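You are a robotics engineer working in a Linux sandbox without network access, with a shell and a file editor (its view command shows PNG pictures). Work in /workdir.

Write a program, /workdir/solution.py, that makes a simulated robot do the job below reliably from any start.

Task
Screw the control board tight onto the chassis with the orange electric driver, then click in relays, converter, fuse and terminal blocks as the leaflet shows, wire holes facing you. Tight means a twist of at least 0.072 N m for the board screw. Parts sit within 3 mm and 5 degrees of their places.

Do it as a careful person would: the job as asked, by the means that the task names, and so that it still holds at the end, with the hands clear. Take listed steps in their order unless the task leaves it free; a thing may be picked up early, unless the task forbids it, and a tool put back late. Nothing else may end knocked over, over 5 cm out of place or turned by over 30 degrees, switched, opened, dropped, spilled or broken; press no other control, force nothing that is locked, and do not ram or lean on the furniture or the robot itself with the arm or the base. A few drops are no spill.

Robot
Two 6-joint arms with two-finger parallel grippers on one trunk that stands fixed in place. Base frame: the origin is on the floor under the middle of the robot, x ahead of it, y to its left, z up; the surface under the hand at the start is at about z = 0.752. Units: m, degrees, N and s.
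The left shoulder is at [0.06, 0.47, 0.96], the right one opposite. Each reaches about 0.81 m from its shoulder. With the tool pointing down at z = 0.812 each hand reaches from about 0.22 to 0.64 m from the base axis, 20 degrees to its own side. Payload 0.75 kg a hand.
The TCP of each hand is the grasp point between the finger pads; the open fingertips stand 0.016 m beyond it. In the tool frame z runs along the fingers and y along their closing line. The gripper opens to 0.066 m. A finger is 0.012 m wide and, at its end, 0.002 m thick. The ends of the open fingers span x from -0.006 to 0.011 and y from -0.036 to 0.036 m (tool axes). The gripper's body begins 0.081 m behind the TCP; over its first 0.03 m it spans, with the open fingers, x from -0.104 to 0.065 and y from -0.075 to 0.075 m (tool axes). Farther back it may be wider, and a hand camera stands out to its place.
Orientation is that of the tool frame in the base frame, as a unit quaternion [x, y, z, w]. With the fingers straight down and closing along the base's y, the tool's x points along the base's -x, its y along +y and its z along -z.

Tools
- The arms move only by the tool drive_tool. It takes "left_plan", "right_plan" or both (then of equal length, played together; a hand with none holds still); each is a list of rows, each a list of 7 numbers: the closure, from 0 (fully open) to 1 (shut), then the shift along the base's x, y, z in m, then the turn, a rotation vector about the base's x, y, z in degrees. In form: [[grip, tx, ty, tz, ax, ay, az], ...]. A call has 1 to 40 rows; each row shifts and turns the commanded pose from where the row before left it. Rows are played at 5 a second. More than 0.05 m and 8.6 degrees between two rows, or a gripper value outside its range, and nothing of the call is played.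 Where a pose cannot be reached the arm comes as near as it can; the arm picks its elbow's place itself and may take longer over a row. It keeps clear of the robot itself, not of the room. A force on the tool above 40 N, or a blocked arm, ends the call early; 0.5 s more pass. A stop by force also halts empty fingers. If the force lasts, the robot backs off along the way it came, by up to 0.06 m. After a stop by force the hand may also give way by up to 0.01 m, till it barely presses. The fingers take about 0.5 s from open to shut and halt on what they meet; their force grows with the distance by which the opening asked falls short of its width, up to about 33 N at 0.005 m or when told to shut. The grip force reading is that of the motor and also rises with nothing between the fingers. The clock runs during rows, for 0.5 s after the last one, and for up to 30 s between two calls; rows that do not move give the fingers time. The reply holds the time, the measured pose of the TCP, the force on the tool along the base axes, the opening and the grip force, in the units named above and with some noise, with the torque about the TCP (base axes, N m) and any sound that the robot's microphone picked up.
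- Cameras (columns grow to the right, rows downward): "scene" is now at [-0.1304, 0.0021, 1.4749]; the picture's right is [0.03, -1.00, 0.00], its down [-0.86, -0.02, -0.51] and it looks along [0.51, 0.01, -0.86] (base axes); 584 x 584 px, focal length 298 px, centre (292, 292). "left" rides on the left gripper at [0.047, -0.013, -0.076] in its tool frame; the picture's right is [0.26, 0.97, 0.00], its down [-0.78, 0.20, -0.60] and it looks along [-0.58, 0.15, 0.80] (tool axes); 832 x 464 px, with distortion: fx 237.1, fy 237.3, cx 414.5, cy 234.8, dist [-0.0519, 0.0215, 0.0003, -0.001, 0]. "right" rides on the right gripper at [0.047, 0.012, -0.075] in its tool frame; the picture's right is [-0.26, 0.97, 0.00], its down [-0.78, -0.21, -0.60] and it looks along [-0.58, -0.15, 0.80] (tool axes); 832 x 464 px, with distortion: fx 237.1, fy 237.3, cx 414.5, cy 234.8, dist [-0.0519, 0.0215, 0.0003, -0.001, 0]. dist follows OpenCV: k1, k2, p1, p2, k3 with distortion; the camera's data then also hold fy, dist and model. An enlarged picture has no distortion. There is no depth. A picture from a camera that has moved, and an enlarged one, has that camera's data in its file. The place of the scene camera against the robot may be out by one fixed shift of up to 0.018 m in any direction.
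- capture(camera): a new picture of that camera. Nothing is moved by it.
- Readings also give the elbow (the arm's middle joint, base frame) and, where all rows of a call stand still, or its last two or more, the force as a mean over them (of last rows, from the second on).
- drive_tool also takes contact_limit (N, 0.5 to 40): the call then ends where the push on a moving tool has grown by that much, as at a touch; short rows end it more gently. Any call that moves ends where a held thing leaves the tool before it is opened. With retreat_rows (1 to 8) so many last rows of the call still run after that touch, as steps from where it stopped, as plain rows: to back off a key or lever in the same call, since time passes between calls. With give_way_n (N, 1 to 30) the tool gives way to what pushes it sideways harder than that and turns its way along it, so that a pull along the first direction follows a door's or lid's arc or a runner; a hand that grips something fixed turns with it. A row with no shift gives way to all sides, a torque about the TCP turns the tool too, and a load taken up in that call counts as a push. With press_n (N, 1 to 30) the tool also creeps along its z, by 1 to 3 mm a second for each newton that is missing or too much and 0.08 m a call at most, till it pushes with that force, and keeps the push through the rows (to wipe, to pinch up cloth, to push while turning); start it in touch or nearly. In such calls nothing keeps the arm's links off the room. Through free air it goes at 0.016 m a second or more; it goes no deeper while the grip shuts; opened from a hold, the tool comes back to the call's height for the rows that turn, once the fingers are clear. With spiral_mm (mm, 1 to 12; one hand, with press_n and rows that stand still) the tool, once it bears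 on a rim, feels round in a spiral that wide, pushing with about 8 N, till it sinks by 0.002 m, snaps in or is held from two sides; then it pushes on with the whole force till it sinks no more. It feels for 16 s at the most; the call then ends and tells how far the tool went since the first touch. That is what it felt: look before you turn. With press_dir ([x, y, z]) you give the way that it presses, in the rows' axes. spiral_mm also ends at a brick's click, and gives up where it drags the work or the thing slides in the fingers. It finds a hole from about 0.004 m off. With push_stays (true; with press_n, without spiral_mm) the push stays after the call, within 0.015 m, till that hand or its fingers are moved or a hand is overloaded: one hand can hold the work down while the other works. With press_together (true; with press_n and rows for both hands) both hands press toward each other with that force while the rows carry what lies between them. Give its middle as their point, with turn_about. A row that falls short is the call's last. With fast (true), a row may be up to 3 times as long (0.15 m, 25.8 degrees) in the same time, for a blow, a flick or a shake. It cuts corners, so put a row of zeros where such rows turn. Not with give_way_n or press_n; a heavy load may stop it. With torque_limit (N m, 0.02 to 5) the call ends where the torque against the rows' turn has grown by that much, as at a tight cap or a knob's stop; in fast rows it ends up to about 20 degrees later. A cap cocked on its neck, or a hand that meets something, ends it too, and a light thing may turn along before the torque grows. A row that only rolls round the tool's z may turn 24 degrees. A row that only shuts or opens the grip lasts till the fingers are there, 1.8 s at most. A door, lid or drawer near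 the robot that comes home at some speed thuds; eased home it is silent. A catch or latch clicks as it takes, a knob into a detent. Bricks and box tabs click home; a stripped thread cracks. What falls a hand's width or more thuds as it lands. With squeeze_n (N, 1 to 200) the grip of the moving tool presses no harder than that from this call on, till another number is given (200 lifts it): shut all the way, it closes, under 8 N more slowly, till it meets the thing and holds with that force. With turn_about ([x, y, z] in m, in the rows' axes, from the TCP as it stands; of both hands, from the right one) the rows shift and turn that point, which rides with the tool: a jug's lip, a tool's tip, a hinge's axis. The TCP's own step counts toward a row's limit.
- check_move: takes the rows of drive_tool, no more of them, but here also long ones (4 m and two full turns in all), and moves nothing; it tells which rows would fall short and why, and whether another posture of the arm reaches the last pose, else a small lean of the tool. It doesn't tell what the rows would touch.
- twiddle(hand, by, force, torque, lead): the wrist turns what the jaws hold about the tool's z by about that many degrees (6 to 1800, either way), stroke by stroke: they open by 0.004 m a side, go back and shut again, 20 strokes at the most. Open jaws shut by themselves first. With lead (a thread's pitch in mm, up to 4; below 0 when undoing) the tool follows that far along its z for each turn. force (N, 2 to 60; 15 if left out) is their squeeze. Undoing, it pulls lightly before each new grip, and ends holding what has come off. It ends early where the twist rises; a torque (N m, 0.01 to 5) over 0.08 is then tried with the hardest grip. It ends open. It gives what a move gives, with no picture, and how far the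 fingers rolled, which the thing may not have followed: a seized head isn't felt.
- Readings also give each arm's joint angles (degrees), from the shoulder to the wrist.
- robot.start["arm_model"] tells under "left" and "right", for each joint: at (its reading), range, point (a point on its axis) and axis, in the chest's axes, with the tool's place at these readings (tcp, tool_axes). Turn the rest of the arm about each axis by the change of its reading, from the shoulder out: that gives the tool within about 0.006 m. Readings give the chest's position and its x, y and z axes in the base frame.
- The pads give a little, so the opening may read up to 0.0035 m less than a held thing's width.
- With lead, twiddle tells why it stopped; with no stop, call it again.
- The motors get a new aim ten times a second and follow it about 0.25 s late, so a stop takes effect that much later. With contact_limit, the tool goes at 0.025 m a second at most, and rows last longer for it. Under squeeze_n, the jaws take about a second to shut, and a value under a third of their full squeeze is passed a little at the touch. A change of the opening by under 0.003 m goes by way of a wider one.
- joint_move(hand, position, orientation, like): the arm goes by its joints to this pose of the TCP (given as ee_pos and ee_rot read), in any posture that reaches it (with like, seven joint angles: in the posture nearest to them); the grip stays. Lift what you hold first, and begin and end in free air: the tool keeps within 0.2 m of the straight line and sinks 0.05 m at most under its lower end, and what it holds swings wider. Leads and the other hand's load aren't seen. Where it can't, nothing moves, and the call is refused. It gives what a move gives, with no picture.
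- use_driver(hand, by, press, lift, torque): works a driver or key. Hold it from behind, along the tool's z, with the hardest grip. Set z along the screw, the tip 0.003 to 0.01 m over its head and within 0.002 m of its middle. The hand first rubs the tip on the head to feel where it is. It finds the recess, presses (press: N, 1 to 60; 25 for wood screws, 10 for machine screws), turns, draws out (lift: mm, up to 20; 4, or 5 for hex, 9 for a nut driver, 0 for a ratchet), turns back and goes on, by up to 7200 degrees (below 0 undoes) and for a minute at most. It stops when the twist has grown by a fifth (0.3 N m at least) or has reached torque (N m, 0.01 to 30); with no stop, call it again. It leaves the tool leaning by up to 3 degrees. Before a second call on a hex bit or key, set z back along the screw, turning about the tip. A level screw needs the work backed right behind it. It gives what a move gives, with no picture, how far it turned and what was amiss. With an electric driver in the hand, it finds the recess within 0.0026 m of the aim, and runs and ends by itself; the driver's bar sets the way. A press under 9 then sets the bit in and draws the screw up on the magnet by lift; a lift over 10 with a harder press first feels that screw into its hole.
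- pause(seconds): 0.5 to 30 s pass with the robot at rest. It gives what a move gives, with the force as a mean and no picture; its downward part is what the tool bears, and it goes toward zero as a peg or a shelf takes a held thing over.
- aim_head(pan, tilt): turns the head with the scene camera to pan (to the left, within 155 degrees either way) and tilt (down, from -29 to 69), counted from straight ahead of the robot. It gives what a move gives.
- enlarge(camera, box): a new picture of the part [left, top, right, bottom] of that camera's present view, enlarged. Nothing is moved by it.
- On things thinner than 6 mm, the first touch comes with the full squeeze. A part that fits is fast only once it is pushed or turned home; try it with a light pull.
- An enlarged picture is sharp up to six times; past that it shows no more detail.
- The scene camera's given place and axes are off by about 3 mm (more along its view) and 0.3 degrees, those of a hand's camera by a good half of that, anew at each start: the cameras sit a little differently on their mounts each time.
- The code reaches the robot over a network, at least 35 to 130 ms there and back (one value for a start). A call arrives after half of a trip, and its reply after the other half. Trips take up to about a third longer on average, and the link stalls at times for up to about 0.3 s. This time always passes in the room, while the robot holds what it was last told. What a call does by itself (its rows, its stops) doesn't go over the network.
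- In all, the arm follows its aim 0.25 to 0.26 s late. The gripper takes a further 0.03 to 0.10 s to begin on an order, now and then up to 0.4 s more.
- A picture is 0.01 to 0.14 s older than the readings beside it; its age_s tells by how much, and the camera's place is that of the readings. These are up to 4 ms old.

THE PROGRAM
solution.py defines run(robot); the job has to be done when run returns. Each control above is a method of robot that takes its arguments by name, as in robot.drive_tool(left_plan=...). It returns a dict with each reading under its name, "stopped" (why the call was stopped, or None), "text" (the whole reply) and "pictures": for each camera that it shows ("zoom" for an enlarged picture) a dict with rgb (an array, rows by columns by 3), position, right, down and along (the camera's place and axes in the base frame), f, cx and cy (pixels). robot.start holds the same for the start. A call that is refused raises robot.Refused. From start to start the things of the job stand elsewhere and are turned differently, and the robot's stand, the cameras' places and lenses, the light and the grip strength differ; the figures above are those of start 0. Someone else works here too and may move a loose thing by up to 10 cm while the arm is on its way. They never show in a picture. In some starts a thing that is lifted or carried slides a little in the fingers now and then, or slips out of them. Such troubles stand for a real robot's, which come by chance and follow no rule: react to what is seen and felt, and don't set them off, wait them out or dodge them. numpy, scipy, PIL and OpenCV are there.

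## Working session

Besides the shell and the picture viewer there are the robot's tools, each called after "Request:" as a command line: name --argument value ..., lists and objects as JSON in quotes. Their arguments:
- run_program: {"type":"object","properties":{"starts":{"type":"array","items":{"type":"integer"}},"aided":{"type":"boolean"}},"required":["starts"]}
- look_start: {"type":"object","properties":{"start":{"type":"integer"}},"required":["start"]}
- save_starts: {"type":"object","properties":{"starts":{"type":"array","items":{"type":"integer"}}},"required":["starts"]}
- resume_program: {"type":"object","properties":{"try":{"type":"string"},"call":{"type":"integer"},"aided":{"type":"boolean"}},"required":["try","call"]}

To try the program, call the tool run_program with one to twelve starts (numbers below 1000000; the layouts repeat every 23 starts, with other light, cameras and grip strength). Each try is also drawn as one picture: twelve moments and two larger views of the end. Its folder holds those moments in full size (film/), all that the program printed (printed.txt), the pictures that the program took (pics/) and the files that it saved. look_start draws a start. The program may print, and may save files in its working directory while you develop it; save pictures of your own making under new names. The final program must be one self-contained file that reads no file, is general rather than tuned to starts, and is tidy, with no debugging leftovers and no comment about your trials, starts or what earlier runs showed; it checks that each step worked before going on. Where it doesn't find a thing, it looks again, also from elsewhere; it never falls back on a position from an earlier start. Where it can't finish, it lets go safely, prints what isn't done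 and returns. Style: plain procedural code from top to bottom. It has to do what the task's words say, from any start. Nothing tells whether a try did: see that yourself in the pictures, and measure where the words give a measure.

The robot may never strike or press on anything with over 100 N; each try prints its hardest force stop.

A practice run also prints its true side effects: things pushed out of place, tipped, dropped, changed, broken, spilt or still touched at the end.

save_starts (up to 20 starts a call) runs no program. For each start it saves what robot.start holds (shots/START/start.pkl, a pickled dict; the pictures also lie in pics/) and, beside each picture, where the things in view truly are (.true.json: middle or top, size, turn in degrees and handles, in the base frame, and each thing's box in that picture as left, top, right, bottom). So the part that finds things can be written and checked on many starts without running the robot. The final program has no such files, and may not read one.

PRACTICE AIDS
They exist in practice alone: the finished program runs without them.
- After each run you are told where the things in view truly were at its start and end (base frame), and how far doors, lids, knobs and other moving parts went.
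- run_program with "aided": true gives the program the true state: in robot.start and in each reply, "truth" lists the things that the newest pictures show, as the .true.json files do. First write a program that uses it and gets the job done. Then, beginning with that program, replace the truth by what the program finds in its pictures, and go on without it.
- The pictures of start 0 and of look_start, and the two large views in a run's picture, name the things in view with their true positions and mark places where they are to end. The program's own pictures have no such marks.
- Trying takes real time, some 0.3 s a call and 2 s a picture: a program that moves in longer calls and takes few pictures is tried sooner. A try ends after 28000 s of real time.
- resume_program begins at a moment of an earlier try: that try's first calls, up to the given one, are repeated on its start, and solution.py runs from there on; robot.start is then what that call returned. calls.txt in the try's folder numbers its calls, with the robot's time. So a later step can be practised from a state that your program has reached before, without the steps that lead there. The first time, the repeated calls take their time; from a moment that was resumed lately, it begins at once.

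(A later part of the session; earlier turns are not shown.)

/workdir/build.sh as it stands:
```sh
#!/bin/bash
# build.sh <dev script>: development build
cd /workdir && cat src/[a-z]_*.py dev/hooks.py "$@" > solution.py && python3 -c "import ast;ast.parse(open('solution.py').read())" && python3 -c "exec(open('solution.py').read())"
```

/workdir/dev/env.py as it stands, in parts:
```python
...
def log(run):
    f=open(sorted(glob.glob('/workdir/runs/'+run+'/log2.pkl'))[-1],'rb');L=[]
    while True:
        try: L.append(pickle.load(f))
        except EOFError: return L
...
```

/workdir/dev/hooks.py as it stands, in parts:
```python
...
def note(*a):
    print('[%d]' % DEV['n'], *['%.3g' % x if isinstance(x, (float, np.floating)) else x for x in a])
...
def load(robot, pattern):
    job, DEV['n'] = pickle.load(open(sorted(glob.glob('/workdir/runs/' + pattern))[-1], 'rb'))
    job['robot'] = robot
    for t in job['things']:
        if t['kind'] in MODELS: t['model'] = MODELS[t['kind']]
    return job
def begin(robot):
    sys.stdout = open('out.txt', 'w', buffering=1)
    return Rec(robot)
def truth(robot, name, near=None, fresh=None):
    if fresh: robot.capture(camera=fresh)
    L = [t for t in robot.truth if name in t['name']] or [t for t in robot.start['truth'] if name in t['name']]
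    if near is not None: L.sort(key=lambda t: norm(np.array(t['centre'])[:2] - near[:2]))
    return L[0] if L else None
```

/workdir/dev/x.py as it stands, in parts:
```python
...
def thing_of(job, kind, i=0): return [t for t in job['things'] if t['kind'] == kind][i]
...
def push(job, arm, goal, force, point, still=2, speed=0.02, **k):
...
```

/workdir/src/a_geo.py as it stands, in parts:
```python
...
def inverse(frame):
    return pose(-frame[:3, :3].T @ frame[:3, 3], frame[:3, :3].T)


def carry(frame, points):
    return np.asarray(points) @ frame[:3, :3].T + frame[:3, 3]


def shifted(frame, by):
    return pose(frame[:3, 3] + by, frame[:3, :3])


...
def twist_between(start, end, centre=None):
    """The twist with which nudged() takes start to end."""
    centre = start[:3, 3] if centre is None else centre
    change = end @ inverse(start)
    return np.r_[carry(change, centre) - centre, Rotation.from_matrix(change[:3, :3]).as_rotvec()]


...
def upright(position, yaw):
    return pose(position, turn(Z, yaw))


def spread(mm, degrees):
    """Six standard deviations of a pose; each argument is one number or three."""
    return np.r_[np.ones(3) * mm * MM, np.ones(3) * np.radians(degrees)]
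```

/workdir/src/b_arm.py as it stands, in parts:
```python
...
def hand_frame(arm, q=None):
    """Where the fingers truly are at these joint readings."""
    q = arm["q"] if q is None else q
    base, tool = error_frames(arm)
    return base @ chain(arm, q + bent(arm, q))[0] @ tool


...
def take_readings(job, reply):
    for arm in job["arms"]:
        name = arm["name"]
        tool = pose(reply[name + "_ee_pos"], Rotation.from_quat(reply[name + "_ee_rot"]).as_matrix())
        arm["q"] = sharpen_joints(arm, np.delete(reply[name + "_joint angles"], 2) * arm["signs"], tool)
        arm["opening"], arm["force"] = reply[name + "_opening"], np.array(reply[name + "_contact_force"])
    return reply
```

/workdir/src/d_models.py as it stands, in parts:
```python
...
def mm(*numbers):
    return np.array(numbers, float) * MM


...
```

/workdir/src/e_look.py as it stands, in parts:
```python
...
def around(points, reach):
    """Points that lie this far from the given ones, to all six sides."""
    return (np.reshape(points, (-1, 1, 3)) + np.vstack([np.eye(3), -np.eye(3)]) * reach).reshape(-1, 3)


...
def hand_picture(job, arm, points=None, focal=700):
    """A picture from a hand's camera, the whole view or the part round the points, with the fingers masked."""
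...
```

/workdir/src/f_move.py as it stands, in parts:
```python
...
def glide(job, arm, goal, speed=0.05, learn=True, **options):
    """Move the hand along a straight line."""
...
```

```bash
cd /workdir; cat dev/hooks.py dev/x.py dev/e7.py dev/e8.py dev/e9.py dev/e10.py dev/env.py dev/e5.py; python3 dev/all.py
```

```text
import pickle, time, sys, os, glob
np.set_printoptions(precision=2, suppress=True, linewidth=220)
DEV = {'n': 0, 'k': 0, 'sk': True}
def note(*a):
    print('[%d]' % DEV['n'], *['%.3g' % x if isinstance(x, (float, np.floating)) else x for x in a])
def draw(pic, model, frame, im=None, sc=1, blockers=()):
    if im is None: im = cv2.resize(np.clip(pic['rgb'][:, :, ::-1], 0, 255).astype(np.uint8), None, fx=sc, fy=sc, interpolation=cv2.INTER_CUBIC)
    keep, found, n, w = match_edges(pic, model, frame, 3, blockers)
    uv = project(pic, carry(frame, model['edges'][keep, AT]))
    for a, b, c in zip(uv, found, w):
        ok = c > 0.3 and norm(a - b) < 1.3
        cv2.circle(im, tuple((((a + .5) * sc - .5) * 8).round().astype(int).tolist()), 7, (255, 0, 255) if ok else (0, 0, 255), -1, cv2.LINE_AA, 3)
    return im
def sketch(job, pic, model, frame, blockers=()):
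    if DEV['sk']:
        DEV['k'] += 1
        cv2.imwrite('sk_%04d_%03d.jpg' % (DEV['n'], DEV['k']), draw(pic, model, frame, blockers=blockers), [cv2.IMWRITE_JPEG_QUALITY, 85])
class Rec:
    def __init__(s, robot):
        s.robot = robot; s.start = robot.start; s.Refused = robot.Refused; s.r = robot.start; s.f = open('log2.pkl', 'wb'); s.truth = list(robot.start.get('truth', []))
    def __getattr__(s, name):
        def call(**k):
            t = time.time(); r = getattr(s.robot, name)(**k); DEV['n'] += 1
            if 'left_ee_pos' in r: s.r = r
            if r.get('truth'): s.truth = r['truth']
            pickle.dump((DEV['n'], name, k, {a: b for a, b in r.items() if a != 'pictures'}, time.time() - t), s.f); s.f.flush()
            extra = {a: b for a, b in r.items() if not a.startswith(('left', 'right', 'chest', 'head')) and 'times;' not in a and a not in ('t', 'text', 'pictures', 'truth', 'taken') and b is not None}
            if extra: print('   #', DEV['n'], name, extra)
            return r
        return call
def save(job, tag):
    pickle.dump(({k: v for k, v in job.items() if k != 'robot'}, DEV['n']), open('job_%04d_%s.pkl' % (DEV['n'], tag.replace(' ', '_')), 'wb'))
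    note('saved', tag, 't=%.0f' % job['robot'].r['t'], 'cpu=%.0f' % time.process_time())
def load(robot, pattern):
    job, DEV['n'] = pickle.load(open(sorted(glob.glob('/workdir/runs/' + pattern))[-1], 'rb'))
    job['robot'] = robot
    for t in job['things']:
        if t['kind'] in MODELS: t['model'] = MODELS[t['kind']]
    return job
def begin(robot):
    sys.stdout = open('out.txt', 'w', buffering=1)
    return Rec(robot)
def truth(robot, name, near=None, fresh=None):
    if fresh: robot.capture(camera=fresh)
    L = [t for t in robot.truth if name in t['name']] or [t for t in robot.start['truth'] if name in t['name']]
    if near is not None: L.sort(key=lambda t: norm(np.array(t['centre'])[:2] - near[:2]))
    return L[0] if L else None

PAD = mm(3.4, 0, 11)
def grip_frame(point, spin, pitch):
    return pose(point, turn(Z, spin) @ turn(Y, 180 - pitch)) @ pose(-PAD)
def thing_of(job, kind, i=0): return [t for t in job['things'] if t['kind'] == kind][i]
def settle(job, arm, goal, tol=1.0, tries=4):
    for _ in range(tries):
        glide(job, arm, goal)
        miss = twist_between(goal, hand_frame(arm))[:3] / MM
        if norm(miss * [1, 1, 0.6]) < tol: break
def pick(job, arm, thing, grip, width, lift=0.04, size=0.03, sig=None, **k):
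    g = thing['frame'] @ grip; hover = shifted(g, unit(Z - g[:3, 2]) * 0.055)
    travel(job, arm, joints_for(arm, hover)); sight(job, arm)
    mid = carry(thing['frame'], grip[:3, 3])
    pics = [hand_picture(job, arm, around(mid, size)), scene_picture(job, around(mid, size))]
    bl = blockers_for(job, [thing])
    r = search(pics, thing['model'], thing['frame'], spread((1.5, 1.5, 0.5), (0.3, 0.3, 1.5)) if sig is None else sig, bl)
    note('thing', r['hits'], r['share'], twist_between(thing['frame'], r['frame']) / spread(1, 1)); thing['frame'] = r['frame']
    for p in pics: sketch(job, p, thing['model'], r['frame'], bl)
    set_opening(job, arm, width + 0.014)
    settle(job, arm, thing['frame'] @ grip, 1.2)
    r = set_opening(job, arm, 0, **k); note('opening', arm['opening'] * 1000, r[arm['name'] + '_finger_force'], twist_between(thing['frame'] @ grip, hand_frame(arm)) / spread(1, 1))
    arm['load'], arm['hold'] = thing, inverse(hand_frame(arm)) @ thing['frame']
    arm['hold'][1, 3] = inverse(grip)[1, 3]
    glide(job, arm, shifted(thing['frame'] @ grip, Z * lift))
def measure(job, arm, size=0.03, watch=False, sig=None, at=(0, 0, 0), own=True):
    thing = arm['load']; o = other_arm(job, arm)
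    mid = carry(hand_frame(arm) @ arm['hold'], at)
    pics = [pin_down(job, scene_picture(job, around(mid, size)), mid)]
    if watch: pics.append(pin_down(job, hand_picture(job, o, around(mid, size), 1100), mid))
    if own: pics.append(hand_picture(job, arm, around(mid, size)))
    f = hand_frame(arm) @ arm['hold']; bl = blockers_for(job, [thing])
    r = search(pics, thing['model'], f, spread(1, 2) if sig is None else sig, bl, carry(hand_frame(arm), PAD))
    hold = inverse(hand_frame(arm)) @ r['frame']
    note('load', r['hits'], r['share'], 'in hand', twist_between(arm['hold'], hold, PAD) / spread(1, 1), 'origin', (r['frame'] - f)[:3, 3] * 1000)
    for p in pics: sketch(job, p, thing['model'], r['frame'], bl)
    arm['hold'] = hold
    return r['frame']
def push(job, arm, goal, force, point, still=2, speed=0.02, **k):
    q = joints_for(arm, goal, arm['q'])
    give = (jacobian(arm, q, point)[:3].T @ force) / JOINT_STIFFNESS
    way = np.tanh((joints_for(arm, shifted(goal, unit(force) * 2 * MM), q) - arm['q']) / 0.05)
    a0 = arm['q'] - lag(arm, arm['q'], way); a1 = q - lag(arm, q, way)
    rows = paced(arm, [arm['aim'], a0], 0.15) + paced(arm, [a0, a1], speed) + paced(arm, [a1, a1 + give], 0.04)
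    r = play(job, arm, rows + rows[-1:] * still, **k)
    note('push', force, twist_between(goal, hand_frame(arm), point) / spread(1, 1), arm['force'])
    return r

def run(robot):
    robot=begin(robot);job=new_job(robot);L,R=job['arms']
    for a in job['arms']: park(job,a)
    robot.aim_head(pan=0,tilt=50)
    shot=robot.capture(camera='scene')['pictures']['scene'];job['gains']=mat_gains(shot['rgb']);job['scene']=as_picture(shot,given_frame(shot),job['gains'])
    c=np.array(truth(robot,'chassis')['centre']);c[2]=0.752
    pics=[scene_picture(job,around(c+Y*d,0.14)) for d in (-0.06,0.06)]
    r=search(pics,MODELS['chassis'],pose(c),spread(6,0.4));note(r['hits'],r['share'],twist_between(pose(c),r['frame'])/spread(1,1))
    fix=pose(c)@inverse(r['frame']);job['scene']['frame']=fix@job['scene']['frame']
    t=truth(robot,'control board');b=np.array(t['centre']);b[2]=0.7616
    pic=scene_picture(job,around(b,0.14));r=search([pic],MODELS['board'],upright(b,t['yaw']+90),spread(2,1));note(r['hits'],r['share'],r['frame'][:3,3]*1000,lean_of(r['frame']))
    sketch(job,pic,MODELS['board'],r['frame'])
    d=np.array(truth(robot,'electric')['centre'])
    job['things']=[{'kind':'bench','frame':np.eye(4),'model':{'solids':[solid(0*Z,(3,3,0.74))]}},{'kind':'chassis','frame':pose(c),'model':MODELS['chassis']},{'kind':'board','frame':r['frame'],'model':MODELS['board']},
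       {'kind':'holder','frame':pose(d*[1,1,0]+Z*.74),'model':{'solids':[solid(mm(0,-43,0),mm(70,190,85)),solid(mm(0,-86,0),mm(34,34,200))]}},
       {'kind':'driver','frame':pose(d*[1,1,0]+Z*.74),'model':{'solids':[solid(mm(0,0,85),mm(44,44,142))]}},
       {'kind':'leaflet','frame':pose(c+[0.34,0.04,0]),'model':{'solids':[solid(0*Z,(0.19,0.44,0.26))]}}]
    names={'blue relay':'blue relay','yellow relay':'yellow relay','white converter':'converter','red fuse carrier':'fuse'}
    for t in robot.start['truth']:
        k=names.get(t['name'],t['name'])
        if k in PARTS:
            f=upright([*t['centre'][:2],t['foot_top_z'][0]],t['yaw']+90);pic=scene_picture(job,around(f[:3,3],0.05))
            r=search([pic],MODELS[k],f,spread((2,2,0.01),(0.01,0.01,3)));note(k,r['hits'],r['share'],twist_between(f,r['frame'])/spread(1,1))
            job['things'].append({'kind':k,'frame':r['frame'],'model':MODELS[k]})
    for a in (L,R):
        P=[]
        for slope,spin,reach in ((60,0,0.26),(45,45,0.22),(45,-45,0.22),(75,0,0.2)):
            q=viewpoint(job,a,c+Y*0.03*a['side'],reach,[slope,slope-15],[spin]);note(q)
            if q is None: continue
            travel(job,a,q)
            if not P: learn_mount(a,[dict(a['view'],whole=a['view']['free']*0),hand_picture(job,a),hand_picture(job,a,carry(hand_frame(a),around(Z*0.005,0.05)))])
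            P.append(sight(job,a)[0])
        note(a['error'][:3]*1000,np.degrees(a['error'][3:16]))
        if a is L:
            for slope,spin in ((35,0),(30,45),(35,-45),(66,40)):
                q=viewpoint(job,a,b+Z*.02,0.17,[slope,slope+10],[spin]);note(q)
                if q is None: continue
                travel(job,a,q);sight(job,a);P.append(hand_picture(job,a,around(b+Z*.015,0.03),1400));P.append(hand_picture(job,a,around(b,0.075),1400))
            pickle.dump(P,open('boardviews.pkl','wb'))
            park(job,a)
    save(job,'calibrated')
    P=[]
    for target,size,views in ((truth(robot,'board screw',np.array([0.33,-0.24]))['centre'],0.012,((25,0,0.15),(60,0,0.15))),(truth(robot,'green term')['centre'],0.025,((30,40,0.16),(35,-70,0.16))),(d-Z*.02,0.1,((15,0,0.2),(25,-45,0.2),(20,35,0.22))),(c+mm(18,-100,15),0.02,((25,0,0.16),))):
        for slope,spin,reach in views:
            q=viewpoint(job,R,np.array(target),reach,[slope,slope+10,slope+20],[spin,spin/2]);note(q)
            if q is None: continue
            travel(job,R,q);sight(job,R);P.append(hand_picture(job,R,around(target,size),1400))
    P.append(scene_picture(job,around(d+mm(0,-40,-40),0.13)))
    pickle.dump(P,open('closeups.pkl','wb'))
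    park(job,R);save(job,'end')

def run(robot):
    robot=begin(robot);job=load(robot,'012*/job*end.pkl');L,R=job['arms']
    d=thing_of(job,'driver');d['frame']=pose([0.5755,-0.338,0.746])
    c=thing_of(job,'chassis')['frame'];board=thing_of(job,'board');seat=c@pose(mm(0,0,20.1))
    for spin in (0,-90):
        for pitch in range(0,60,5):
            g=grip_frame(mm(-2,0,19),spin,pitch);q=[joints_for(L,f@g,spare=1) for f in (board['frame'],seat,shifted(seat,Z*.03))]
            if all(x is not None for x in q): note(spin,pitch,q[0],q[1]);break
    pick(job,L,board,g,0.03,0.045,0.1)
    sight(job,L);measure(job,L,0.14);save(job,'lifted')
    travel(job,L,joints_for(L,shifted(seat,Z*.03)@inverse(L['hold'])),0.12)
    travel(job,R,viewpoint(job,R,carry(seat,mm(0,-90,0)),0.2,(35,45)));sight(job,R);sight(job,L)
    glide(job,L,shifted(seat,Z*.014)@inverse(L['hold']))
    measure(job,L,0.14,True);save(job,'over')
    settle(job,L,shifted(seat,Z*.012)@inverse(L['hold']))
    push(job,L,seat@inverse(L['hold']),-Z*2,seat[:3,3])
    f=measure(job,L,0.14,True);note('seat',twist_between(seat,f)/spread(1,1))
    set_opening(job,L,0.045);L['load']=None;board['frame']=f
    glide(job,L,shifted(hand_frame(L),Z*.05));set_opening(job,L,0.066);park(job,L)
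    pics=[scene_picture(job,around(seat[:3,3],0.14)),hand_picture(job,R,around(seat[:3,3],0.1))]
    r=search(pics,board['model'],seat,spread(1.5,1));note('seat',r['share'],twist_between(seat,r['frame'])/spread(1,1),truth(robot,'control board'))
    board['frame']=r['frame'];save(job,'board')

def run(robot):
    robot=begin(robot);job=load(robot,'013*/job*board.pkl');L,R=job['arms']
    board=thing_of(job,'board')
    for (x,y),hole,pitch in (((0.487,-0.31),0,10),((0.329,-0.235),1,0)):
        s={'kind':'screw','model':MODELS['screw'],'frame':pose([x,y,0.74])};job['things'].append(s)
        g=inverse(s['frame'])@pointing(R,carry(s['frame'],mm(0,0,17.3)),pitch)@pose(-PAD)
        pick(job,R,s,g,0.009,0.04,0.018,spread((1.5,1.5,0.3),(1,1,0.01)))
        measure(job,R,0.018,sig=spread(1,3),at=mm(0,0,10))
        h=carry(board['frame'],mm(*SCREW_HOLES[hole],0))
        now=hand_frame(R)@R['hold'];spin=yaw_of(pointing(R,h)@pose(rotation=turn(Y,180)))-yaw_of(pointing(R,now[:3,3])@pose(rotation=turn(Y,180)))
        seat=upright(h,yaw_of(now)+spin)
        travel(job,R,joints_for(R,shifted(seat,Z*.02)@inverse(R['hold'])))
        travel(job,L,viewpoint(job,L,h,0.2,(30,40,22)));sight(job,L)
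        glide(job,R,shifted(seat,Z*.005)@inverse(R['hold']));sight(job,R)
        measure(job,R,0.02,True,spread(1,3),mm(0,0,8));save(job,'over')
        settle(job,R,shifted(seat,Z*.003)@inverse(R['hold']),0.7)
        for dz in (-2,-5,-8):
            push(job,R,shifted(seat,Z*dz*MM)@inverse(R['hold']),-Z*.01,h)
            f=measure(job,R,0.02,True,spread(1,3),mm(0,0,8));note('seat',twist_between(seat,f)/spread(1,1))
            if f[2,3]>h[2]+(dz+1.5)*MM: break
        s['frame']=f;set_opening(job,R,0.02);R['load']=None
        glide(job,R,shifted(hand_frame(R),Z*.04));set_opening(job,R,0.066)
        pics=[scene_picture(job,around(h,0.03)),hand_picture(job,L,around(h+Z*.008,0.02),1100),hand_picture(job,R,around(h+Z*.008,0.02))]
        r=search(pics,s['model'],f,spread(1,4),blockers_for(job,[s]));note('left at',r['share'],twist_between(seat,r['frame'])/spread(1,1),truth(robot,'board screw',h))
        s['frame']=r['frame'];save(job,'screw')

def run(robot):
    robot=begin(robot);job=load(robot,'014*/job_0154*.pkl');L,R=job['arms']
    board=thing_of(job,'board');d=thing_of(job,'driver');s=thing_of(job,'screw')
    ho=thing_of(job,'holder');ho['frame']=pose([0.5752,-0.3807,0.74]);ho['model']=box_model('black',(70,190,70));ho['model']['solids'].append(solid(mm(0,-43,0),mm(34,34,196)))
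    h=carry(thing_of(job,'chassis')['frame'],mm(63,-100,19.6));s['frame']=pose(h-Z*.0115)
    g=grip_frame(mm(0,0,165),0,55)
    pick(job,R,d,g,0.052,0.02,0.08,spread((1,1,.3),(1,1,2)))
    glide(job,R,shifted(d['frame']@g,Z*.09));sight(job,R)
    measure(job,R,0.13,at=mm(0,0,100));note(truth(robot,'shaft'),truth(robot,'electric'))
    save(job,'lifted')
    top=h+Z*.0085;seat=upright(top,35)
    travel(job,R,joints_for(R,shifted(seat,Z*.025)@inverse(R['hold'])),0.12)
    glide(job,R,shifted(seat,Z*.008)@inverse(R['hold']));sight(job,R)
    measure(job,R,0.13,at=mm(0,0,100))
    measure(job,R,0.03,True,spread(0.7,0.3),mm(0,0,10),False)
    settle(job,R,shifted(seat,Z*.003)@inverse(R['hold']),0.7)
    f=measure(job,R,0.03,True,spread(0.7,0.3),mm(0,0,10),False);note('seat',twist_between(seat,f)/spread(1,1));save(job,'over')
    for F in (1,5,10,15,15,20):
        r=push(job,R,shifted(seat,-Z*.003)@inverse(R['hold']),-Z*F,top,5)
        f=measure(job,R,0.03,True,spread(0.7,0.3),mm(0,0,10),False);note('seat',twist_between(seat,f)/spread(1,1),truth(robot,'board screw',h),(truth(robot,'shaft') or {}).get('now'))
    print(r['text'][:1500])
    glide(job,R,shifted(hand_frame(R),Z*.03));hand_picture(job,L,around(h,0.03),1100)
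import glob,sys
sys.path.insert(0,'/workdir/dev')
for f in sorted(glob.glob('/workdir/src/[a-z]_*.py'))+['/workdir/dev/hooks.py']: exec(compile(open(f).read(),f,'exec'))
DEV['sk']=False
def bgr(p): return np.clip(p['rgb'][:,:,::-1],0,255).astype(np.uint8)
def show(name,ims,cols=1,sc=1):
    ims=[cv2.resize(i,None,fx=sc,fy=sc,interpolation=cv2.INTER_CUBIC if sc>1 else cv2.INTER_AREA) for i in ims]
    H=max(i.shape[0] for i in ims);W=max(i.shape[1] for i in ims)
    ims=[cv2.copyMakeBorder(i,0,H-i.shape[0],0,W-i.shape[1],0) for i in ims]
    while len(ims)%cols: ims.append(ims[0]*0)
    cv2.imwrite('/workdir/view/'+name+'.jpg',np.vstack([np.hstack(ims[i:i+cols]) for i in range(0,len(ims),cols)]),[cv2.IMWRITE_JPEG_QUALITY,88])
def pk(p): return pickle.load(open(sorted(glob.glob('/workdir/runs/'+p))[-1],'rb'))
def log(run):
    f=open(sorted(glob.glob('/workdir/runs/'+run+'/log2.pkl'))[-1],'rb');L=[]
    while True:
        try: L.append(pickle.load(f))
        except EOFError: return L
def adjust(make,P,pics,frame,sig=spread(0.3,0.05),reaches=(10,8,6,5,4,3,3),free=None,prior=0.05,blockers=()):
    """fit the numbers P of a model make(**P); each picture may shift by sig"""
    ks=free or list(P);P=dict(P);F0=frame if isinstance(frame,list) else [frame]*len(pics);T=list(F0)
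    for reach in reaches:
        M=make(**P);D=[]
        for k in ks:
            e=make(**dict(P,**{k:P[k]+1e-4}))['edges'];D.append((e[:,AT]-M['edges'][:,AT])/1e-4 if len(e)==len(M['edges']) else 0*M['edges'][:,AT])
        D=np.stack(D,-1);H=np.eye(len(ks))*prior;g=np.zeros(len(ks));sh=[]
        for i,pic in enumerate(pics):
            r=fit([pic],M,T[i],sig,(reach,),blockers,prior=F0[i]);T[i]=F=r['frame'];sh.append(r['share'])
            keep,found,n,w=match_edges(pic,M,F,reach,blockers)
            if not len(keep): continue
            pts=carry(F,M['edges'][keep,AT]);loc=carry(inverse(pic['frame']),pts)
            pull=(np.c_[n,-(n*loc[:,:2]).sum(1)/loc[:,2]]*pic['f']/loc[:,2:])@pic['frame'][:3,:3].T
            A=np.c_[pull,np.cross(pts-F0[i][:3,3],pull)];B=np.einsum('ni,nik->nk',pull@F[:3,:3],D[keep]);m=((found-project(pic,pts))*n).sum(1)
            w=w/(1+(m/(reach/2.5))**2)**2
            U=np.linalg.inv(A.T@(A*w[:,None])+np.diag(sig**-2.));W=B.T@(A*w[:,None])
            H+=B.T@(B*w[:,None])-W@U@W.T;g+=B.T@(w*m)-W@U@(A.T@(w*m)-twist_between(F0[i],F)/sig**2)
        for k,d in zip(ks,np.linalg.solve(H,g)): P[k]+=d
    print({k:round(float(P[k]),2) for k in ks},np.array(sh))
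    return P,T
def cast(pic,uv,point,normal):
    e=pic['frame'][:3,3];w=rays(pic,uv);return e+w*(((point-e)@normal)/(w@normal))[...,None]
import json
def fromfile(f,frame,g):
    p=json.load(open(f[:-4]+'.json'));p['rgb']=cv2.imread(f)[:,:,::-1];return as_picture(p,given_frame(p) if frame is None else frame,g)
def rectify(p,F,z,xr,yr,s=8):
    xs=np.arange(xr[1],xr[0],-1/s);ys=np.arange(yr[1],yr[0],-1/s);A,B=np.meshgrid(xs,ys,indexing='ij')
    im=np.clip(255*(np.clip(sample(p['rgb'],project(p,carry(F,np.stack([A,B,A*0+z],-1)*MM))),0,255)/255)**.6,0,255).astype(np.uint8)[:,:,::-1].copy()
    for x in range(int(np.ceil(xr[0]/10))*10,xr[1],10): v=int((xr[1]-x)*s);im[v:v+1,::5]=(255,0,255);cv2.putText(im,str(x),(0,v),0,.4,(0,255,255))
    for y in range(int(np.ceil(yr[0]/10))*10,yr[1],10): u=int((yr[1]-y)*s);im[::5,u:u+1]=(255,0,255);cv2.putText(im,str(y),(u,10),0,.4,(0,255,255))
    return im

def run(robot):
    sys.stdout=open('out.txt','w',buffering=1)
    job={'robot':robot,'arms':[new_arm('left',1,robot.start),new_arm('right',-1,robot.start)]}
    take_readings(job,robot.start)
    DOWN=np.diag([-1.,1,-1])
    for a in job['arms']:
        jump(job,a,joints_for(a,pose([0.28,0.62*a['side'],1.1],DOWN)))
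    robot.aim_head(pan=0,tilt=50)
    r=robot.capture(camera='scene');p=r['pictures']['scene']
    R=np.c_[p['right'],p['down'],p['along']]
    P=np.array([[0.2,0.7,0.74],[0.2,-0.7,0.74],[0.95,0,1.02]]);L=(P-p['position'])@R
    uv=np.clip(L[:,:2]/L[:,2:]*p['f']+292,0,584);lo,hi=uv.min(0),uv.max(0)
    s=round(584*p['f']/1400);n=np.minimum(np.ceil((hi-lo)/s),584//s).astype(int)
    o=np.clip(np.round((lo+hi-n*s)/2),0,584-n*s)
    T=[[robot.enlarge(camera='scene',box=[o[0]+i*s,o[1]+j*s,o[0]+i*s+s,o[1]+j*s+s])['pictures']['zoom'] for i in range(n[0])] for j in range(n[1])]
    print(s,n,o,[(t['f'],t['cx'],t['cy']) for t in T[0]])
    big=dict(T[0][0],rgb=np.vstack([np.hstack([t['rgb'] for t in row]) for row in T]))
    pickle.dump({'wide':p,'big':big,'truth':r['truth'],'truth0':robot.start['truth']},open('pano.pkl','wb'))
    robot.aim_head(pan=150,tilt=-20)
0 B(37,24,y-86) s(49,-31) s(31,-17) s(33,-24) s(50,-43) bR(42,43) yR(59,33) yR(50,50) bR(27,-0) conv(59,11) fuse(70,25) gyT(56,-8) gnT(38,-22) oT(59,-19) C(43,-5,y-90) D(57,-34,y-90)
1 B(45,30,y-102) s(38,-9) s(46,-41) s(37,6) s(44,-44) bR(69,12) yR(40,1) yR(75,31) bR(61,49) conv(63,35) fuse(54,50) gyT(45,-24) gnT(51,-21) oT(37,-14) C(53,0,y-90) {'name': 'terminal tray', 'centre': [0.516, -0.271, 0.744], 'size': [0.23, 0.08, 0.009], 'yaw': -90.0, 'tilt': 0, 'foot_top_z': [0.74, 0.749], 'box': [320, 321, 381, 340]}
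2 B(35,36,y-96) s(39,-28,T81) s(26,-1) s(57,-7) bR(57,47) yR(51,42) yR(57,25) bR(60,-0) conv(42,64) fuse(60,18) gyT(30,-5) gnT(30,-38) oT(36,-11) C(43,10,y-90) D(57,-19,y-90) {'name': 'way bar (green end pushed in: it drives in; red: o', 'centre': [0.569, -0.187, 0.848], 'moves': 'slides', 'axis': [-1.0, 0.0, -0.01], 'now': 0.005, 'shut_open': [-0.005, 0.005]}
3 B(39,32,y-92) s(29,10) s(40,-49) s(30,-36) s(39,-43) bR(60,32) yR(63,9) yR(46,46) bR(55,36) conv(70,19) fuse(59,52) gyT(33,-5) gnT(55,-38) oT(51,-18) D(62,-29,y-90) {'name': 'way bar (green end pushed in: it drives in; red: o', 'centre': [0.619, -0.288, 0.848], 'moves': 'slides', 'axis': [-1.0, 0.0, -0.01], 'now': 0.005, 'shut_open': [-0.005, 0.005]}
4 B(35,29,y-86) s(57,-23) s(42,-47) s(37,-25) s(56,-15) bR(63,-1) yR(28,0) yR(56,23) bR(29,12) conv(65,23) fuse(51,29) gyT(39,-52) gnT(29,-19) oT(48,-52) C(43,-5,y-90) D(57,-34,y-90)
5 B(36,33,y-87) s(37,-46) s(60,-13) s(40,-45) bR(57,20) yR(46,50) yR(58,50) bR(72,40) conv(57,35) fuse(65,6) gyT(36,-17) gnT(34,-8) C(48,0,y-90) {'name': 'relay tray', 'centre': [0.573, 0.313, 0.744], 'size': [0.26, 0.125, 0.009], 'yaw': -93.0, 'tilt': 0, 'foot_top_z': [0.74, 0.749], 'box': [181, 235, 249, 260]} {'name': 'terminal tray', 'centre': [0.474, -0.295, 0.744], 'size': [0.23, 0.08, 0.009], 'yaw': -88.0, 'tilt': 0, 'foot_top_z': [0.74, 0.749], 'box': [336, 257, 398, 275]} D(62,-29,y-90)
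6 B(46,23,y-97) s(36,-51) s(40,-22) s(36,-20) s(39,-13) bR(66,32) yR(38,-4) yR(65,24) bR(61,38) conv(51,41) fuse(67,17) gyT(55,-56) gnT(43,-42) oT(45,-24) C(53,-5,y-90) {'name': 'terminal tray', 'centre': [0.515, -0.37, 0.744], 'size': [0.23, 0.08, 0.009], 'yaw': -90.0, 'tilt': 0, 'foot_top_z': [0.74, 0.749], 'box': [342, 317, 406, 340]}
7 B(37,36,y-91) s(29,-34) s(42,-24) s(31,-6) s(29,-38) bR(58,10) yR(30,21) yR(50,28) bR(47,57) conv(64,37) fuse(56,39) gyT(40,-41) gnT(51,-13) oT(42,-15) C(43,5,y-90) D(57,-24,y-90)
8 B(36,26,y-90) s(35,12) s(26,-6) s(27,-3) bR(56,-10) yR(65,23) yR(56,20) bR(59,-3) conv(47,43) fuse(42,12) gyT(51,-39) gnT(46,-32) oT(43,-56) C(43,-5,y-90) {'name': 'relay tray', 'centre': [0.535, 0.27, 0.744], 'size': [0.26, 0.125, 0.009], 'yaw': -90.0, 'tilt': 0, 'foot_top_z': [0.74, 0.749], 'box': [151, 258, 236, 292]} D(57,-34,y-90)
9 B(42,41,y-90) s(35,25) s(36,-1) bR(62,19) yR(30,35) yR(43,27) bR(58,51) conv(65,39) fuse(47,55) gyT(34,-26) gnT(36,-32) oT(39,-40) C(48,10,y-90) D(62,-19,y-90) {'name': 'terminal tray', 'centre': [0.465, -0.22, 0.744], 'size': [0.23, 0.08, 0.009], 'yaw': -90.0, 'tilt': 0, 'foot_top_z': [0.74, 0.749], 'box': [348, 297, 426, 324]} {'name': 'way bar (green end pushed in: it drives in; red: o', 'centre': [0.619, -0.187, 0.848], 'moves': 'slides', 'axis': [-1.0, 0.0, -0.01], 'now': 0.005, 'shut_open': [-0.005, 0.005]}
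10 B(40,30,y-94) s(42,-17) s(34,-11) bR(50,52) yR(63,26) yR(55,30) bR(62,38) conv(73,34) fuse(44,48) gyT(39,-30) gnT(58,-17) oT(55,-26) C(48,0,y-90) {'name': 'relay tray', 'centre': [0.585, 0.32, 0.744], 'size': [0.26, 0.125, 0.009], 'yaw': -90.0, 'tilt': 0, 'foot_top_z': [0.74, 0.749], 'box': [185, 261, 250, 284]} D(62,-29,y-90) {'name': 'terminal tray', 'centre': [0.465, -0.32, 0.744], 'size': [0.23, 0.08, 0.009], 'yaw': -90.0, 'tilt': 0, 'foot_top_z': [0.74, 0.749], 'box': [342, 286, 403, 303]}
11 B(38,39,y-93) s(62,2) s(43,-8) s(34,-34) s(60,-0,T13) bR(73,50) yR(56,43) yR(56,51) bR(57,56) conv(63,10) fuse(67,44) gyT(34,3) gnT(54,-24) oT(62,-11) {'name': 'terminal tray', 'centre': [0.465, -0.22, 0.744], 'size': [0.23, 0.08, 0.009], 'yaw': -90.0, 'tilt': 0, 'foot_top_z': [0.74, 0.749], 'box': [345, 338, 422, 366]} D(62,-19,y-90)
12 B(32,16,y-90) s(45,-46) s(26,-31) s(30,-33) s(35,-41) bR(66,18) yR(59,-13) yR(58,-2) bR(68,25) conv(39,30) fuse(57,-9) gyT(29,-55) gnT(56,-23) oT(38,-33) D(57,-44,y-90) {'name': 'way bar (green end pushed in: it drives in; red: o', 'centre': [0.569, -0.438, 0.848], 'moves': 'slides', 'axis': [-1.0, 0.0, -0.01], 'now': 0.005, 'shut_open': [-0.005, 0.005]}
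13 B(37,45,y-89) s(51,-28) s(40,-32) s(26,-24) s(32,-6) bR(56,61) yR(55,45) yR(57,40) bR(48,59) conv(55,34) fuse(66,46) gyT(32,-27) gnT(49,-18) oT(49,-36) C(43,10,y-90) D(57,-19,y-90)
14 B(34,28,y-91) s(26,-15) s(40,-52) s(53,-21) s(42,-33) bR(62,14) yR(57,-6) yR(74,29) bR(55,29) conv(47,46) fuse(46,12) gyT(36,-37) gnT(57,-17) oT(34,-22) {'name': 'relay tray', 'centre': [0.52, 0.272, 0.744], 'size': [0.26, 0.125, 0.009], 'yaw': -90.0, 'tilt': 0, 'foot_top_z': [0.74, 0.749], 'box': [164, 269, 245, 299]} C(43,-5,y-90)
15 B(39,33,y-100) s(36,-48) s(45,-27) s(40,-29) s(54,-39) bR(50,50) yR(55,23) yR(68,34) bR(60,38) conv(74,39) fuse(62,1) gyT(34,-14) gnT(34,-38) oT(40,-22) C(48,0,y-90) D(62,-29,y-90)
16 B(39,29,y-81) s(44,-29) s(32,-20) s(30,-8) bR(42,46) yR(61,12) yR(71,40) bR(71,26) conv(57,36) fuse(61,-4) gyT(42,-17) gnT(54,-31) oT(32,-37) C(48,0,y-90) {'name': 'relay tray', 'centre': [0.577, 0.31, 0.744], 'size': [0.26, 0.125, 0.009], 'yaw': -89.0, 'tilt': 0, 'foot_top_z': [0.74, 0.749], 'box': [178, 210, 252, 236]} D(62,-29,y-90)
17 B(40,36,y-75) s(36,-37) s(54,-24) bR(63,8) yR(60,30) yR(46,56) bR(61,55) conv(58,39) fuse(64,18) gyT(63,3) gnT(55,-33) oT(32,-31) C(48,5,y-90) {'name': 'relay tray', 'centre': [0.611, 0.361, 0.744], 'size': [0.26, 0.125, 0.009], 'yaw': -99.0, 'tilt': 0, 'foot_top_z': [0.74, 0.749], 'box': [206, 288, 269, 318]} D(62,-24,y-90) {'name': 'terminal tray', 'centre': [0.456, -0.279, 0.744], 'size': [0.23, 0.08, 0.009], 'yaw': -93.0, 'tilt': 0, 'foot_top_z': [0.74, 0.749], 'box': [358, 333, 424, 361]}
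18 B(36,31,y-78) s(46,-44) s(54,-18) s(48,-26) s(30,-40) bR(27,14) yR(57,25) yR(59,50) bR(71,29) conv(58,9) fuse(61,-1) gyT(50,-33) gnT(57,-10) oT(50,-41) C(43,0,y-90) D(57,-29,y-90)
19 B(41,45,y-87) s(35,-5) s(36,-2) s(42,-11) s(57,-7) bR(52,64) yR(74,39) yR(60,42) bR(56,51) conv(64,20) fuse(34,17) gyT(36,-28) gnT(48,-39) oT(55,-34) {'name': 'relay tray', 'centre': [0.585, 0.42, 0.744], 'size': [0.26, 0.125, 0.009], 'yaw': -90.0, 'tilt': 0, 'foot_top_z': [0.74, 0.749], 'box': [176, 276, 246, 303]} C(48,10,y-90)
20 B(42,31,y-91) s(60,-18) s(40,-39) s(30,-28) bR(60,40) yR(61,22) yR(60,53) bR(75,33) conv(68,45) fuse(57,17) gyT(35,-12) gnT(40,-31) oT(36,-16) C(48,0,y-90) D(62,-29,y-90) {'name': 'terminal tray', 'centre': [0.465, -0.32, 0.744], 'size': [0.23, 0.08, 0.009], 'yaw': -90.0, 'tilt': 0, 'foot_top_z': [0.74, 0.749], 'box': [360, 281, 439, 303]}
21 B(35,18,y-92) s(56,-22) s(29,-61) s(29,-28) s(48,-33) bR(56,-4) yR(62,-15) yR(59,31) bR(63,8) conv(50,20) fuse(29,-2) gyT(27,-51) gnT(61,-25) oT(34,-54) {'name': 'relay tray', 'centre': [0.513, 0.142, 0.744], 'size': [0.26, 0.125, 0.009], 'yaw': -94.0, 'tilt': 0, 'foot_top_z': [0.74, 0.749], 'box': [169, 241, 241, 277]} C(43,-15,y-90)
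22 B(42,31,y-93) s(31,-25) s(48,-17) bR(33,14) yR(61,34) yR(60,40) bR(75,25) conv(70,38) fuse(32,-1) gyT(34,-38) gnT(63,-16) oT(48,-39) {'name': 'relay tray', 'centre': [0.588, 0.308, 0.744], 'size': [0.26, 0.125, 0.009], 'yaw': -89.0, 'tilt': 0, 'foot_top_z': [0.74, 0.749], 'box': [178, 281, 254, 307]} C(48,0,y-90) D(62,-29,y-90)
```

```bash
cd /workdir; cat runs/015*/out.txt | tail -60; python3 - <<'E'
exec(open('dev/env.py').read())
L=log('015*')
for n,name,k,r,t in L:
    if name=='drive_tool' and n>=181:
        tx=r['text']
        lines=[l for l in tx.split('\n') if not l.startswith(('left','right','chest','head'))]
        print(n,[l[:300] for l in lines][:4])
E
```

```text
[178] glide miss [-0.   -0.34 -1.65 -0.08  0.17  0.04] [ 2.6  1.1 -5.1]
[179] pin 478 0.858 [ 0.02  0.03 -0.14  0.01 -0.05  0.02]
[180] pin 307 0.785 [-0.12  0.24  0.16 -0.15 -0.03 -0.03]
[180] load 117 0.585 in hand [-0.63  0.21  0.31 -0.05  0.05  0.02] origin [0.2  0.54 0.31]
[180] seat [-0.32 -0.05  1.64 -0.08  0.24  0.07]
[180] saved over t=205 cpu=2
[181] push [-0. -0. -1.] [ 0.12 -0.36 -0.26 -0.37 -0.2   0.57] [-0.4 -0.4  2. ]
[182] pin 536 0.849 [ 0.09  0.05 -0.1  -0.   -0.04  0.02]
[183] pin 320 0.8 [ 0.07  0.08  0.04 -0.12 -0.05 -0.01]
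[183] load 143 0.73 in hand [-0.29  0.32 -0.32  0.01 -0.13 -0.08] origin [0.18 0.27 0.42]
[183] seat [ 0.31 -0.11 -2.84 -0.35 -0.35  0.61] {'name': 'board screw', 'centre': [0.493, -0.15, 0.77], 'size': [0.009, 0.009, 0.02], 'yaw': 3.0, 'tilt': 0, 'foot_top_z': [0.76, 0.78]} -0
[184] push [-0. -0. -5.] [ 1.01 -0.   -0.3   0.08 -0.2   0.12] [1.3 0.  4.4]
[185] pin 514 0.838 [ 0.11  0.02 -0.1   0.   -0.04  0.02]
[186] pin 322 0.805 [ 0.07  0.05  0.06 -0.12 -0.05 -0.01]
[186] load 133 0.686 in hand [ 0.43  0.52 -0.56 -0.04  0.06 -0.03] origin [-1.02 -0.08 -0.  ]
[186] seat [ 0.01 -0.07 -3.3   0.05 -0.15  0.16] {'name': 'board screw', 'centre': [0.493, -0.15, 0.77], 'size': [0.009, 0.009, 0.02], 'yaw': 22.0, 'tilt': 0, 'foot_top_z': [0.76, 0.78]} -0
[187] push [ -0.  -0. -10.] [-0.24 -0.17 -2.2  -0.5  -0.06  0.51] [1.7 0.  8.3]
[188] pin 516 0.835 [ 0.06  0.01 -0.07  0.01 -0.05  0.03]
[189] pin 316 0.788 [ 0.09 -0.01 -0.   -0.11 -0.05 -0.01]
[189] load 131 0.682 in hand [-0.25  0.09 -0.22 -0.03  0.03 -0.02] origin [-0.14  0.01  0.33]
[189] seat [-0.37 -0.19 -4.86 -0.52 -0.03  0.54] {'name': 'board screw', 'centre': [0.493, -0.15, 0.768], 'size': [0.009, 0.009, 0.02], 'yaw': -165.0, 'tilt': 0, 'foot_top_z': [0.758, 0.778]} -0
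[190] push [ -0.  -0. -15.] [-4.63 -2.81 -3.77 -0.24  0.54  0.02] [1.5 3.5 4.1]
[191] pin 499 0.826 [ 0.02  0.01 -0.03  0.01 -0.07  0.04]
[192] pin 296 0.757 [-0.02 -0.02  0.21 -0.1  -0.05 -0.01]
[192] load 104 0.556 in hand [-0.09 -0.71  1.15 -0.15 -1.34  0.15] origin [ 3.99  2.64 -0.64]
[192] seat [-0.66 -0.19 -7.42  0.69 -0.43  0.04] {'name': 'board screw', 'centre': [0.493, -0.15, 0.766], 'size': [0.009, 0.009, 0.02], 'yaw': -162.0, 'tilt': 0, 'foot_top_z': [0.756, 0.776]} -0
[193] push [ -0.  -0. -15.] [-3.01 -2.1  -4.94 -1.59 -0.12  1.55] [-12.3 -10.3  30. ]
[194] pin 348 0.843 [-0.1   0.   -0.16 -0.   -0.13  0.06]
[195] pin 297 0.76 [-0.06 -0.05  0.15 -0.07 -0.07  0.03]
[195] load 111 0.6 in hand [-0.58 -0.79  0.42 -0.15 -0.92  0.14] origin [2.82 1.81 0.18]
[195] seat [-0.19 -0.38 -7.76 -0.89 -0.75  1.59] {'name': 'board screw', 'centre': [0.493, -0.15, 0.765], 'size': [0.009, 0.009, 0.02], 'yaw': -61.0, 'tilt': 0, 'foot_top_z': [0.755, 0.775]} -0
[196] push [ -0.  -0. -20.] [-7.45 -5.06 -5.01 -0.98  0.81  0.21] [-1.   0.5 10.3]
[197] pin 436 0.813 [ 0.11 -0.1  -0.14  0.05 -0.05  0.02]
[198] pin 283 0.724 [-0.13 -0.03  0.28 -0.07 -0.08  0.02]
[198] load 56 0.279 in hand [-0.55 -0.13  0.53 -0.14 -0.73  0.31] origin [1.89 2.29 0.04]
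[198] seat [-5.6  -2.82 -7.96 -0.29  0.4   0.12] {'name': 'board screw', 'centre': [0.493, -0.15, 0.766], 'size': [0.009, 0.009, 0.02], 'yaw': -77.0, 'tilt': 0, 'foot_top_z': [0.756, 0.776]} -0
t: 226.2
left_ee_pos: [0.4015, -0.0478, 0.8683]
left_ee_rot: [0.424, 0.851, -0.153, 0.269]
left_contact_force: [0.1, 0.2, 0.4]
left_mean force: [-0.05, 0.21, 0.07]
left_ft_torque: [-0.01, 0.02, -0.04]
left_opening: 0.0659
left_finger_force: 0.0
left_joint angles: [56.7, 38.2, 0.0, 77.4, -0.9, 28.4, 4.4]
left_elbow: [0.187, 0.2758, 1.1592]
right_ee_pos: [0.4835, -0.1582, 0.9442]
right_ee_rot: [-0.271, 0.872, 0.117, 0.39]
right_contact_force: [-1.0, 0.5, 10.3]
right_mean force: [1.63, 2.44, 7.43]
right_ft_torque: [0.02, 0.11, 0.01]
right_opening: 0.0418
right_finger_force: 32.8
right_joint angles: [37.3, 12.8, 0.0, 109.8, -14.6, 9.7, 16.0]
right_elbow: [0.159, -0.3951, 1.239]
right joints allow a turn about the tool's z of: [160.0, -190.0]
chest position: [-0.0001, -0.0002, 0.9601]
chest axes: [[1.0, 0.0, 0.0001], [0.0, 1.0, 0.0], [-0.0001, 0.0, 1.0]]
head pan, tilt: [0.1, 50.0]
[199] glide miss [-0.97 -1.7  -2.49 -0.3   0.35 -0.2 ] [ 1.   0.5 -4.9]
181 ['t: 208.4']
184 ['t: 211.5']
187 ['t: 214.6']
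190 ['t: 218.2']
193 ['t: 221.8']
196 ['t: 226.2']
199 ['t: 229.0']
```

View /workdir/start0/pics/000_scene.png

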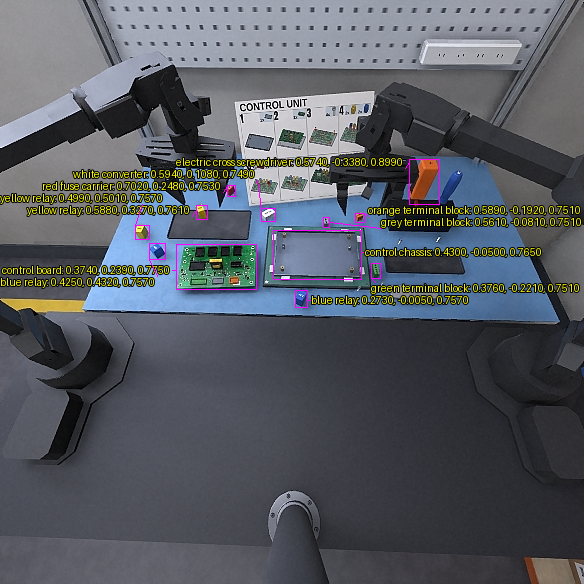

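```bash
cd /workdir; cat > dev/e11.py <<'E'

def run(robot):
    robot=begin(robot);job=load(robot,'015*/job_0180*.pkl');L,R=job['arms']
    h=carry(thing_of(job,'chassis')['frame'],mm(63,-100,19.6))
    top=h+Z*.0085;seat=upright(top,35)
    def st():
        robot.capture(camera='scene')
        s=truth(robot,'board screw',h)
        note('   ',s['centre'],s['yaw'],[(t['name'][:25],t.get('now')) for t in robot.truth if 'now' in t],robot.r['right_ft_torque'],robot.r['right_contact_force'],robot.r['t'])
    for F in (3,7,8.5,10,11):
        r=push(job,R,shifted(seat,-Z*.003)@inverse(R['hold']),-Z*F,top,2);st()
        for i in range(2 if F<10 else 4):
            take_readings(job,robot.pause(seconds=0.5));note(twist_between(seat,hand_frame(R)@R['hold'])/spread(1,1));st()
    for F in (10,12):
        r=push(job,R,shifted(seat,-Z*.0075)@inverse(R['hold']),-Z*F,top,2);st()
        for i in range(6):
            take_readings(job,robot.pause(seconds=0.5));note(twist_between(seat,hand_frame(R)@R['hold'])/spread(1,1));st()
    glide(job,R,shifted(hand_frame(R),Z*.03));hand_picture(job,L,around(h,0.03),1100)
E
./build.sh dev/x.py dev/e11.py
```

```text
(no output)
```

Request:
resume_program --try "015_start0" --call 180 --aided true

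```text
start 0: the program ran to its end; ended at 254 s after 68 calls; force stops 0; side effects: mount driver power is still touched; picture: runs/016_start0/film.png
truly, at the start (base frame, m): control board middle [0.374, 0.239, 0.775], turned -86.0 degrees; board screw middle [0.487, -0.31, 0.75], turned 18.0 degrees; board screw middle [0.313, -0.168, 0.75], turned 0.0 degrees; board screw middle [0.329, -0.235, 0.75], turned 98.0 degrees; board screw middle [0.499, -0.431, 0.75], turned 150.0 degrees; blue relay middle [0.425, 0.432, 0.757], turned 49.0 degrees; yellow relay middle [0.588, 0.327, 0.761], turned -63.0 degrees; yellow relay middle [0.499, 0.501, 0.757], turned -95.0 degrees; blue relay middle [0.273, -0.005, 0.757], turned 63.0 degrees; white converter middle [0.594, 0.108, 0.749], turned 131.0 degrees; red fuse carrier middle [0.702, 0.248, 0.753], turned -32.0 degrees; grey terminal block middle [0.561, -0.081, 0.751], turned -171.0 degrees; green terminal block middle [0.376, -0.221, 0.751], turned 4.0 degrees; orange terminal block middle [0.589, -0.192, 0.751], turned -65.0 degrees; control chassis middle [0.43, -0.05, 0.765], turned -90.0 degrees; electric cross screwdriver middle [0.574, -0.338, 0.899], turned -90.0 degrees
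truly, at the end (base frame, m): control board middle [0.429, -0.049, 0.785], turned -90.0 degrees; board screw middle [0.493, -0.15, 0.766], turned -98.0 degrees; board screw middle [0.313, -0.168, 0.75], turned 0.0 degrees; board screw middle [0.329, -0.235, 0.75], turned 98.0 degrees; blue relay middle [0.425, 0.432, 0.757], turned 49.0 degrees; yellow relay middle [0.588, 0.327, 0.761], turned -63.0 degrees; blue relay middle [0.273, -0.005, 0.757], turned 63.0 degrees; white converter middle [0.594, 0.108, 0.749], turned 131.0 degrees; red fuse carrier middle [0.702, 0.248, 0.753], turned -32.0 degrees; grey terminal block middle [0.561, -0.081, 0.751], turned -171.0 degrees; green terminal block middle [0.376, -0.221, 0.751], turned 4.0 degrees; orange terminal block middle [0.589, -0.192, 0.751], turned -65.0 degrees; electric cross screwdriver middle [0.489, -0.15, 0.954], turned -53.0 degrees; way bar (green end pushed in: it drives in; red: o middle [0.487, -0.153, 0.903], slid to 0.005 (shut -0.005, open 0.005); control chassis middle [0.43, -0.05, 0.765], turned -90.0 degrees; electric cross screwdriver shaft middle [0.492, -0.15, 0.85], turned to -5811.1 degrees (shut 0.0, open 360.0)
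truly, parts that move: way bar (green end pushed in: it drives in; red: o slides from -5 (shut) to 5 (open) mm: 5 at the start, 5 to 5 on the way, 5 at the end; electric cross screwdriver shaft turns from 0 (shut) to 360 (open) degrees: -0 at the start, -5811.1 to -0 on the way, -5811.1 at the end
```

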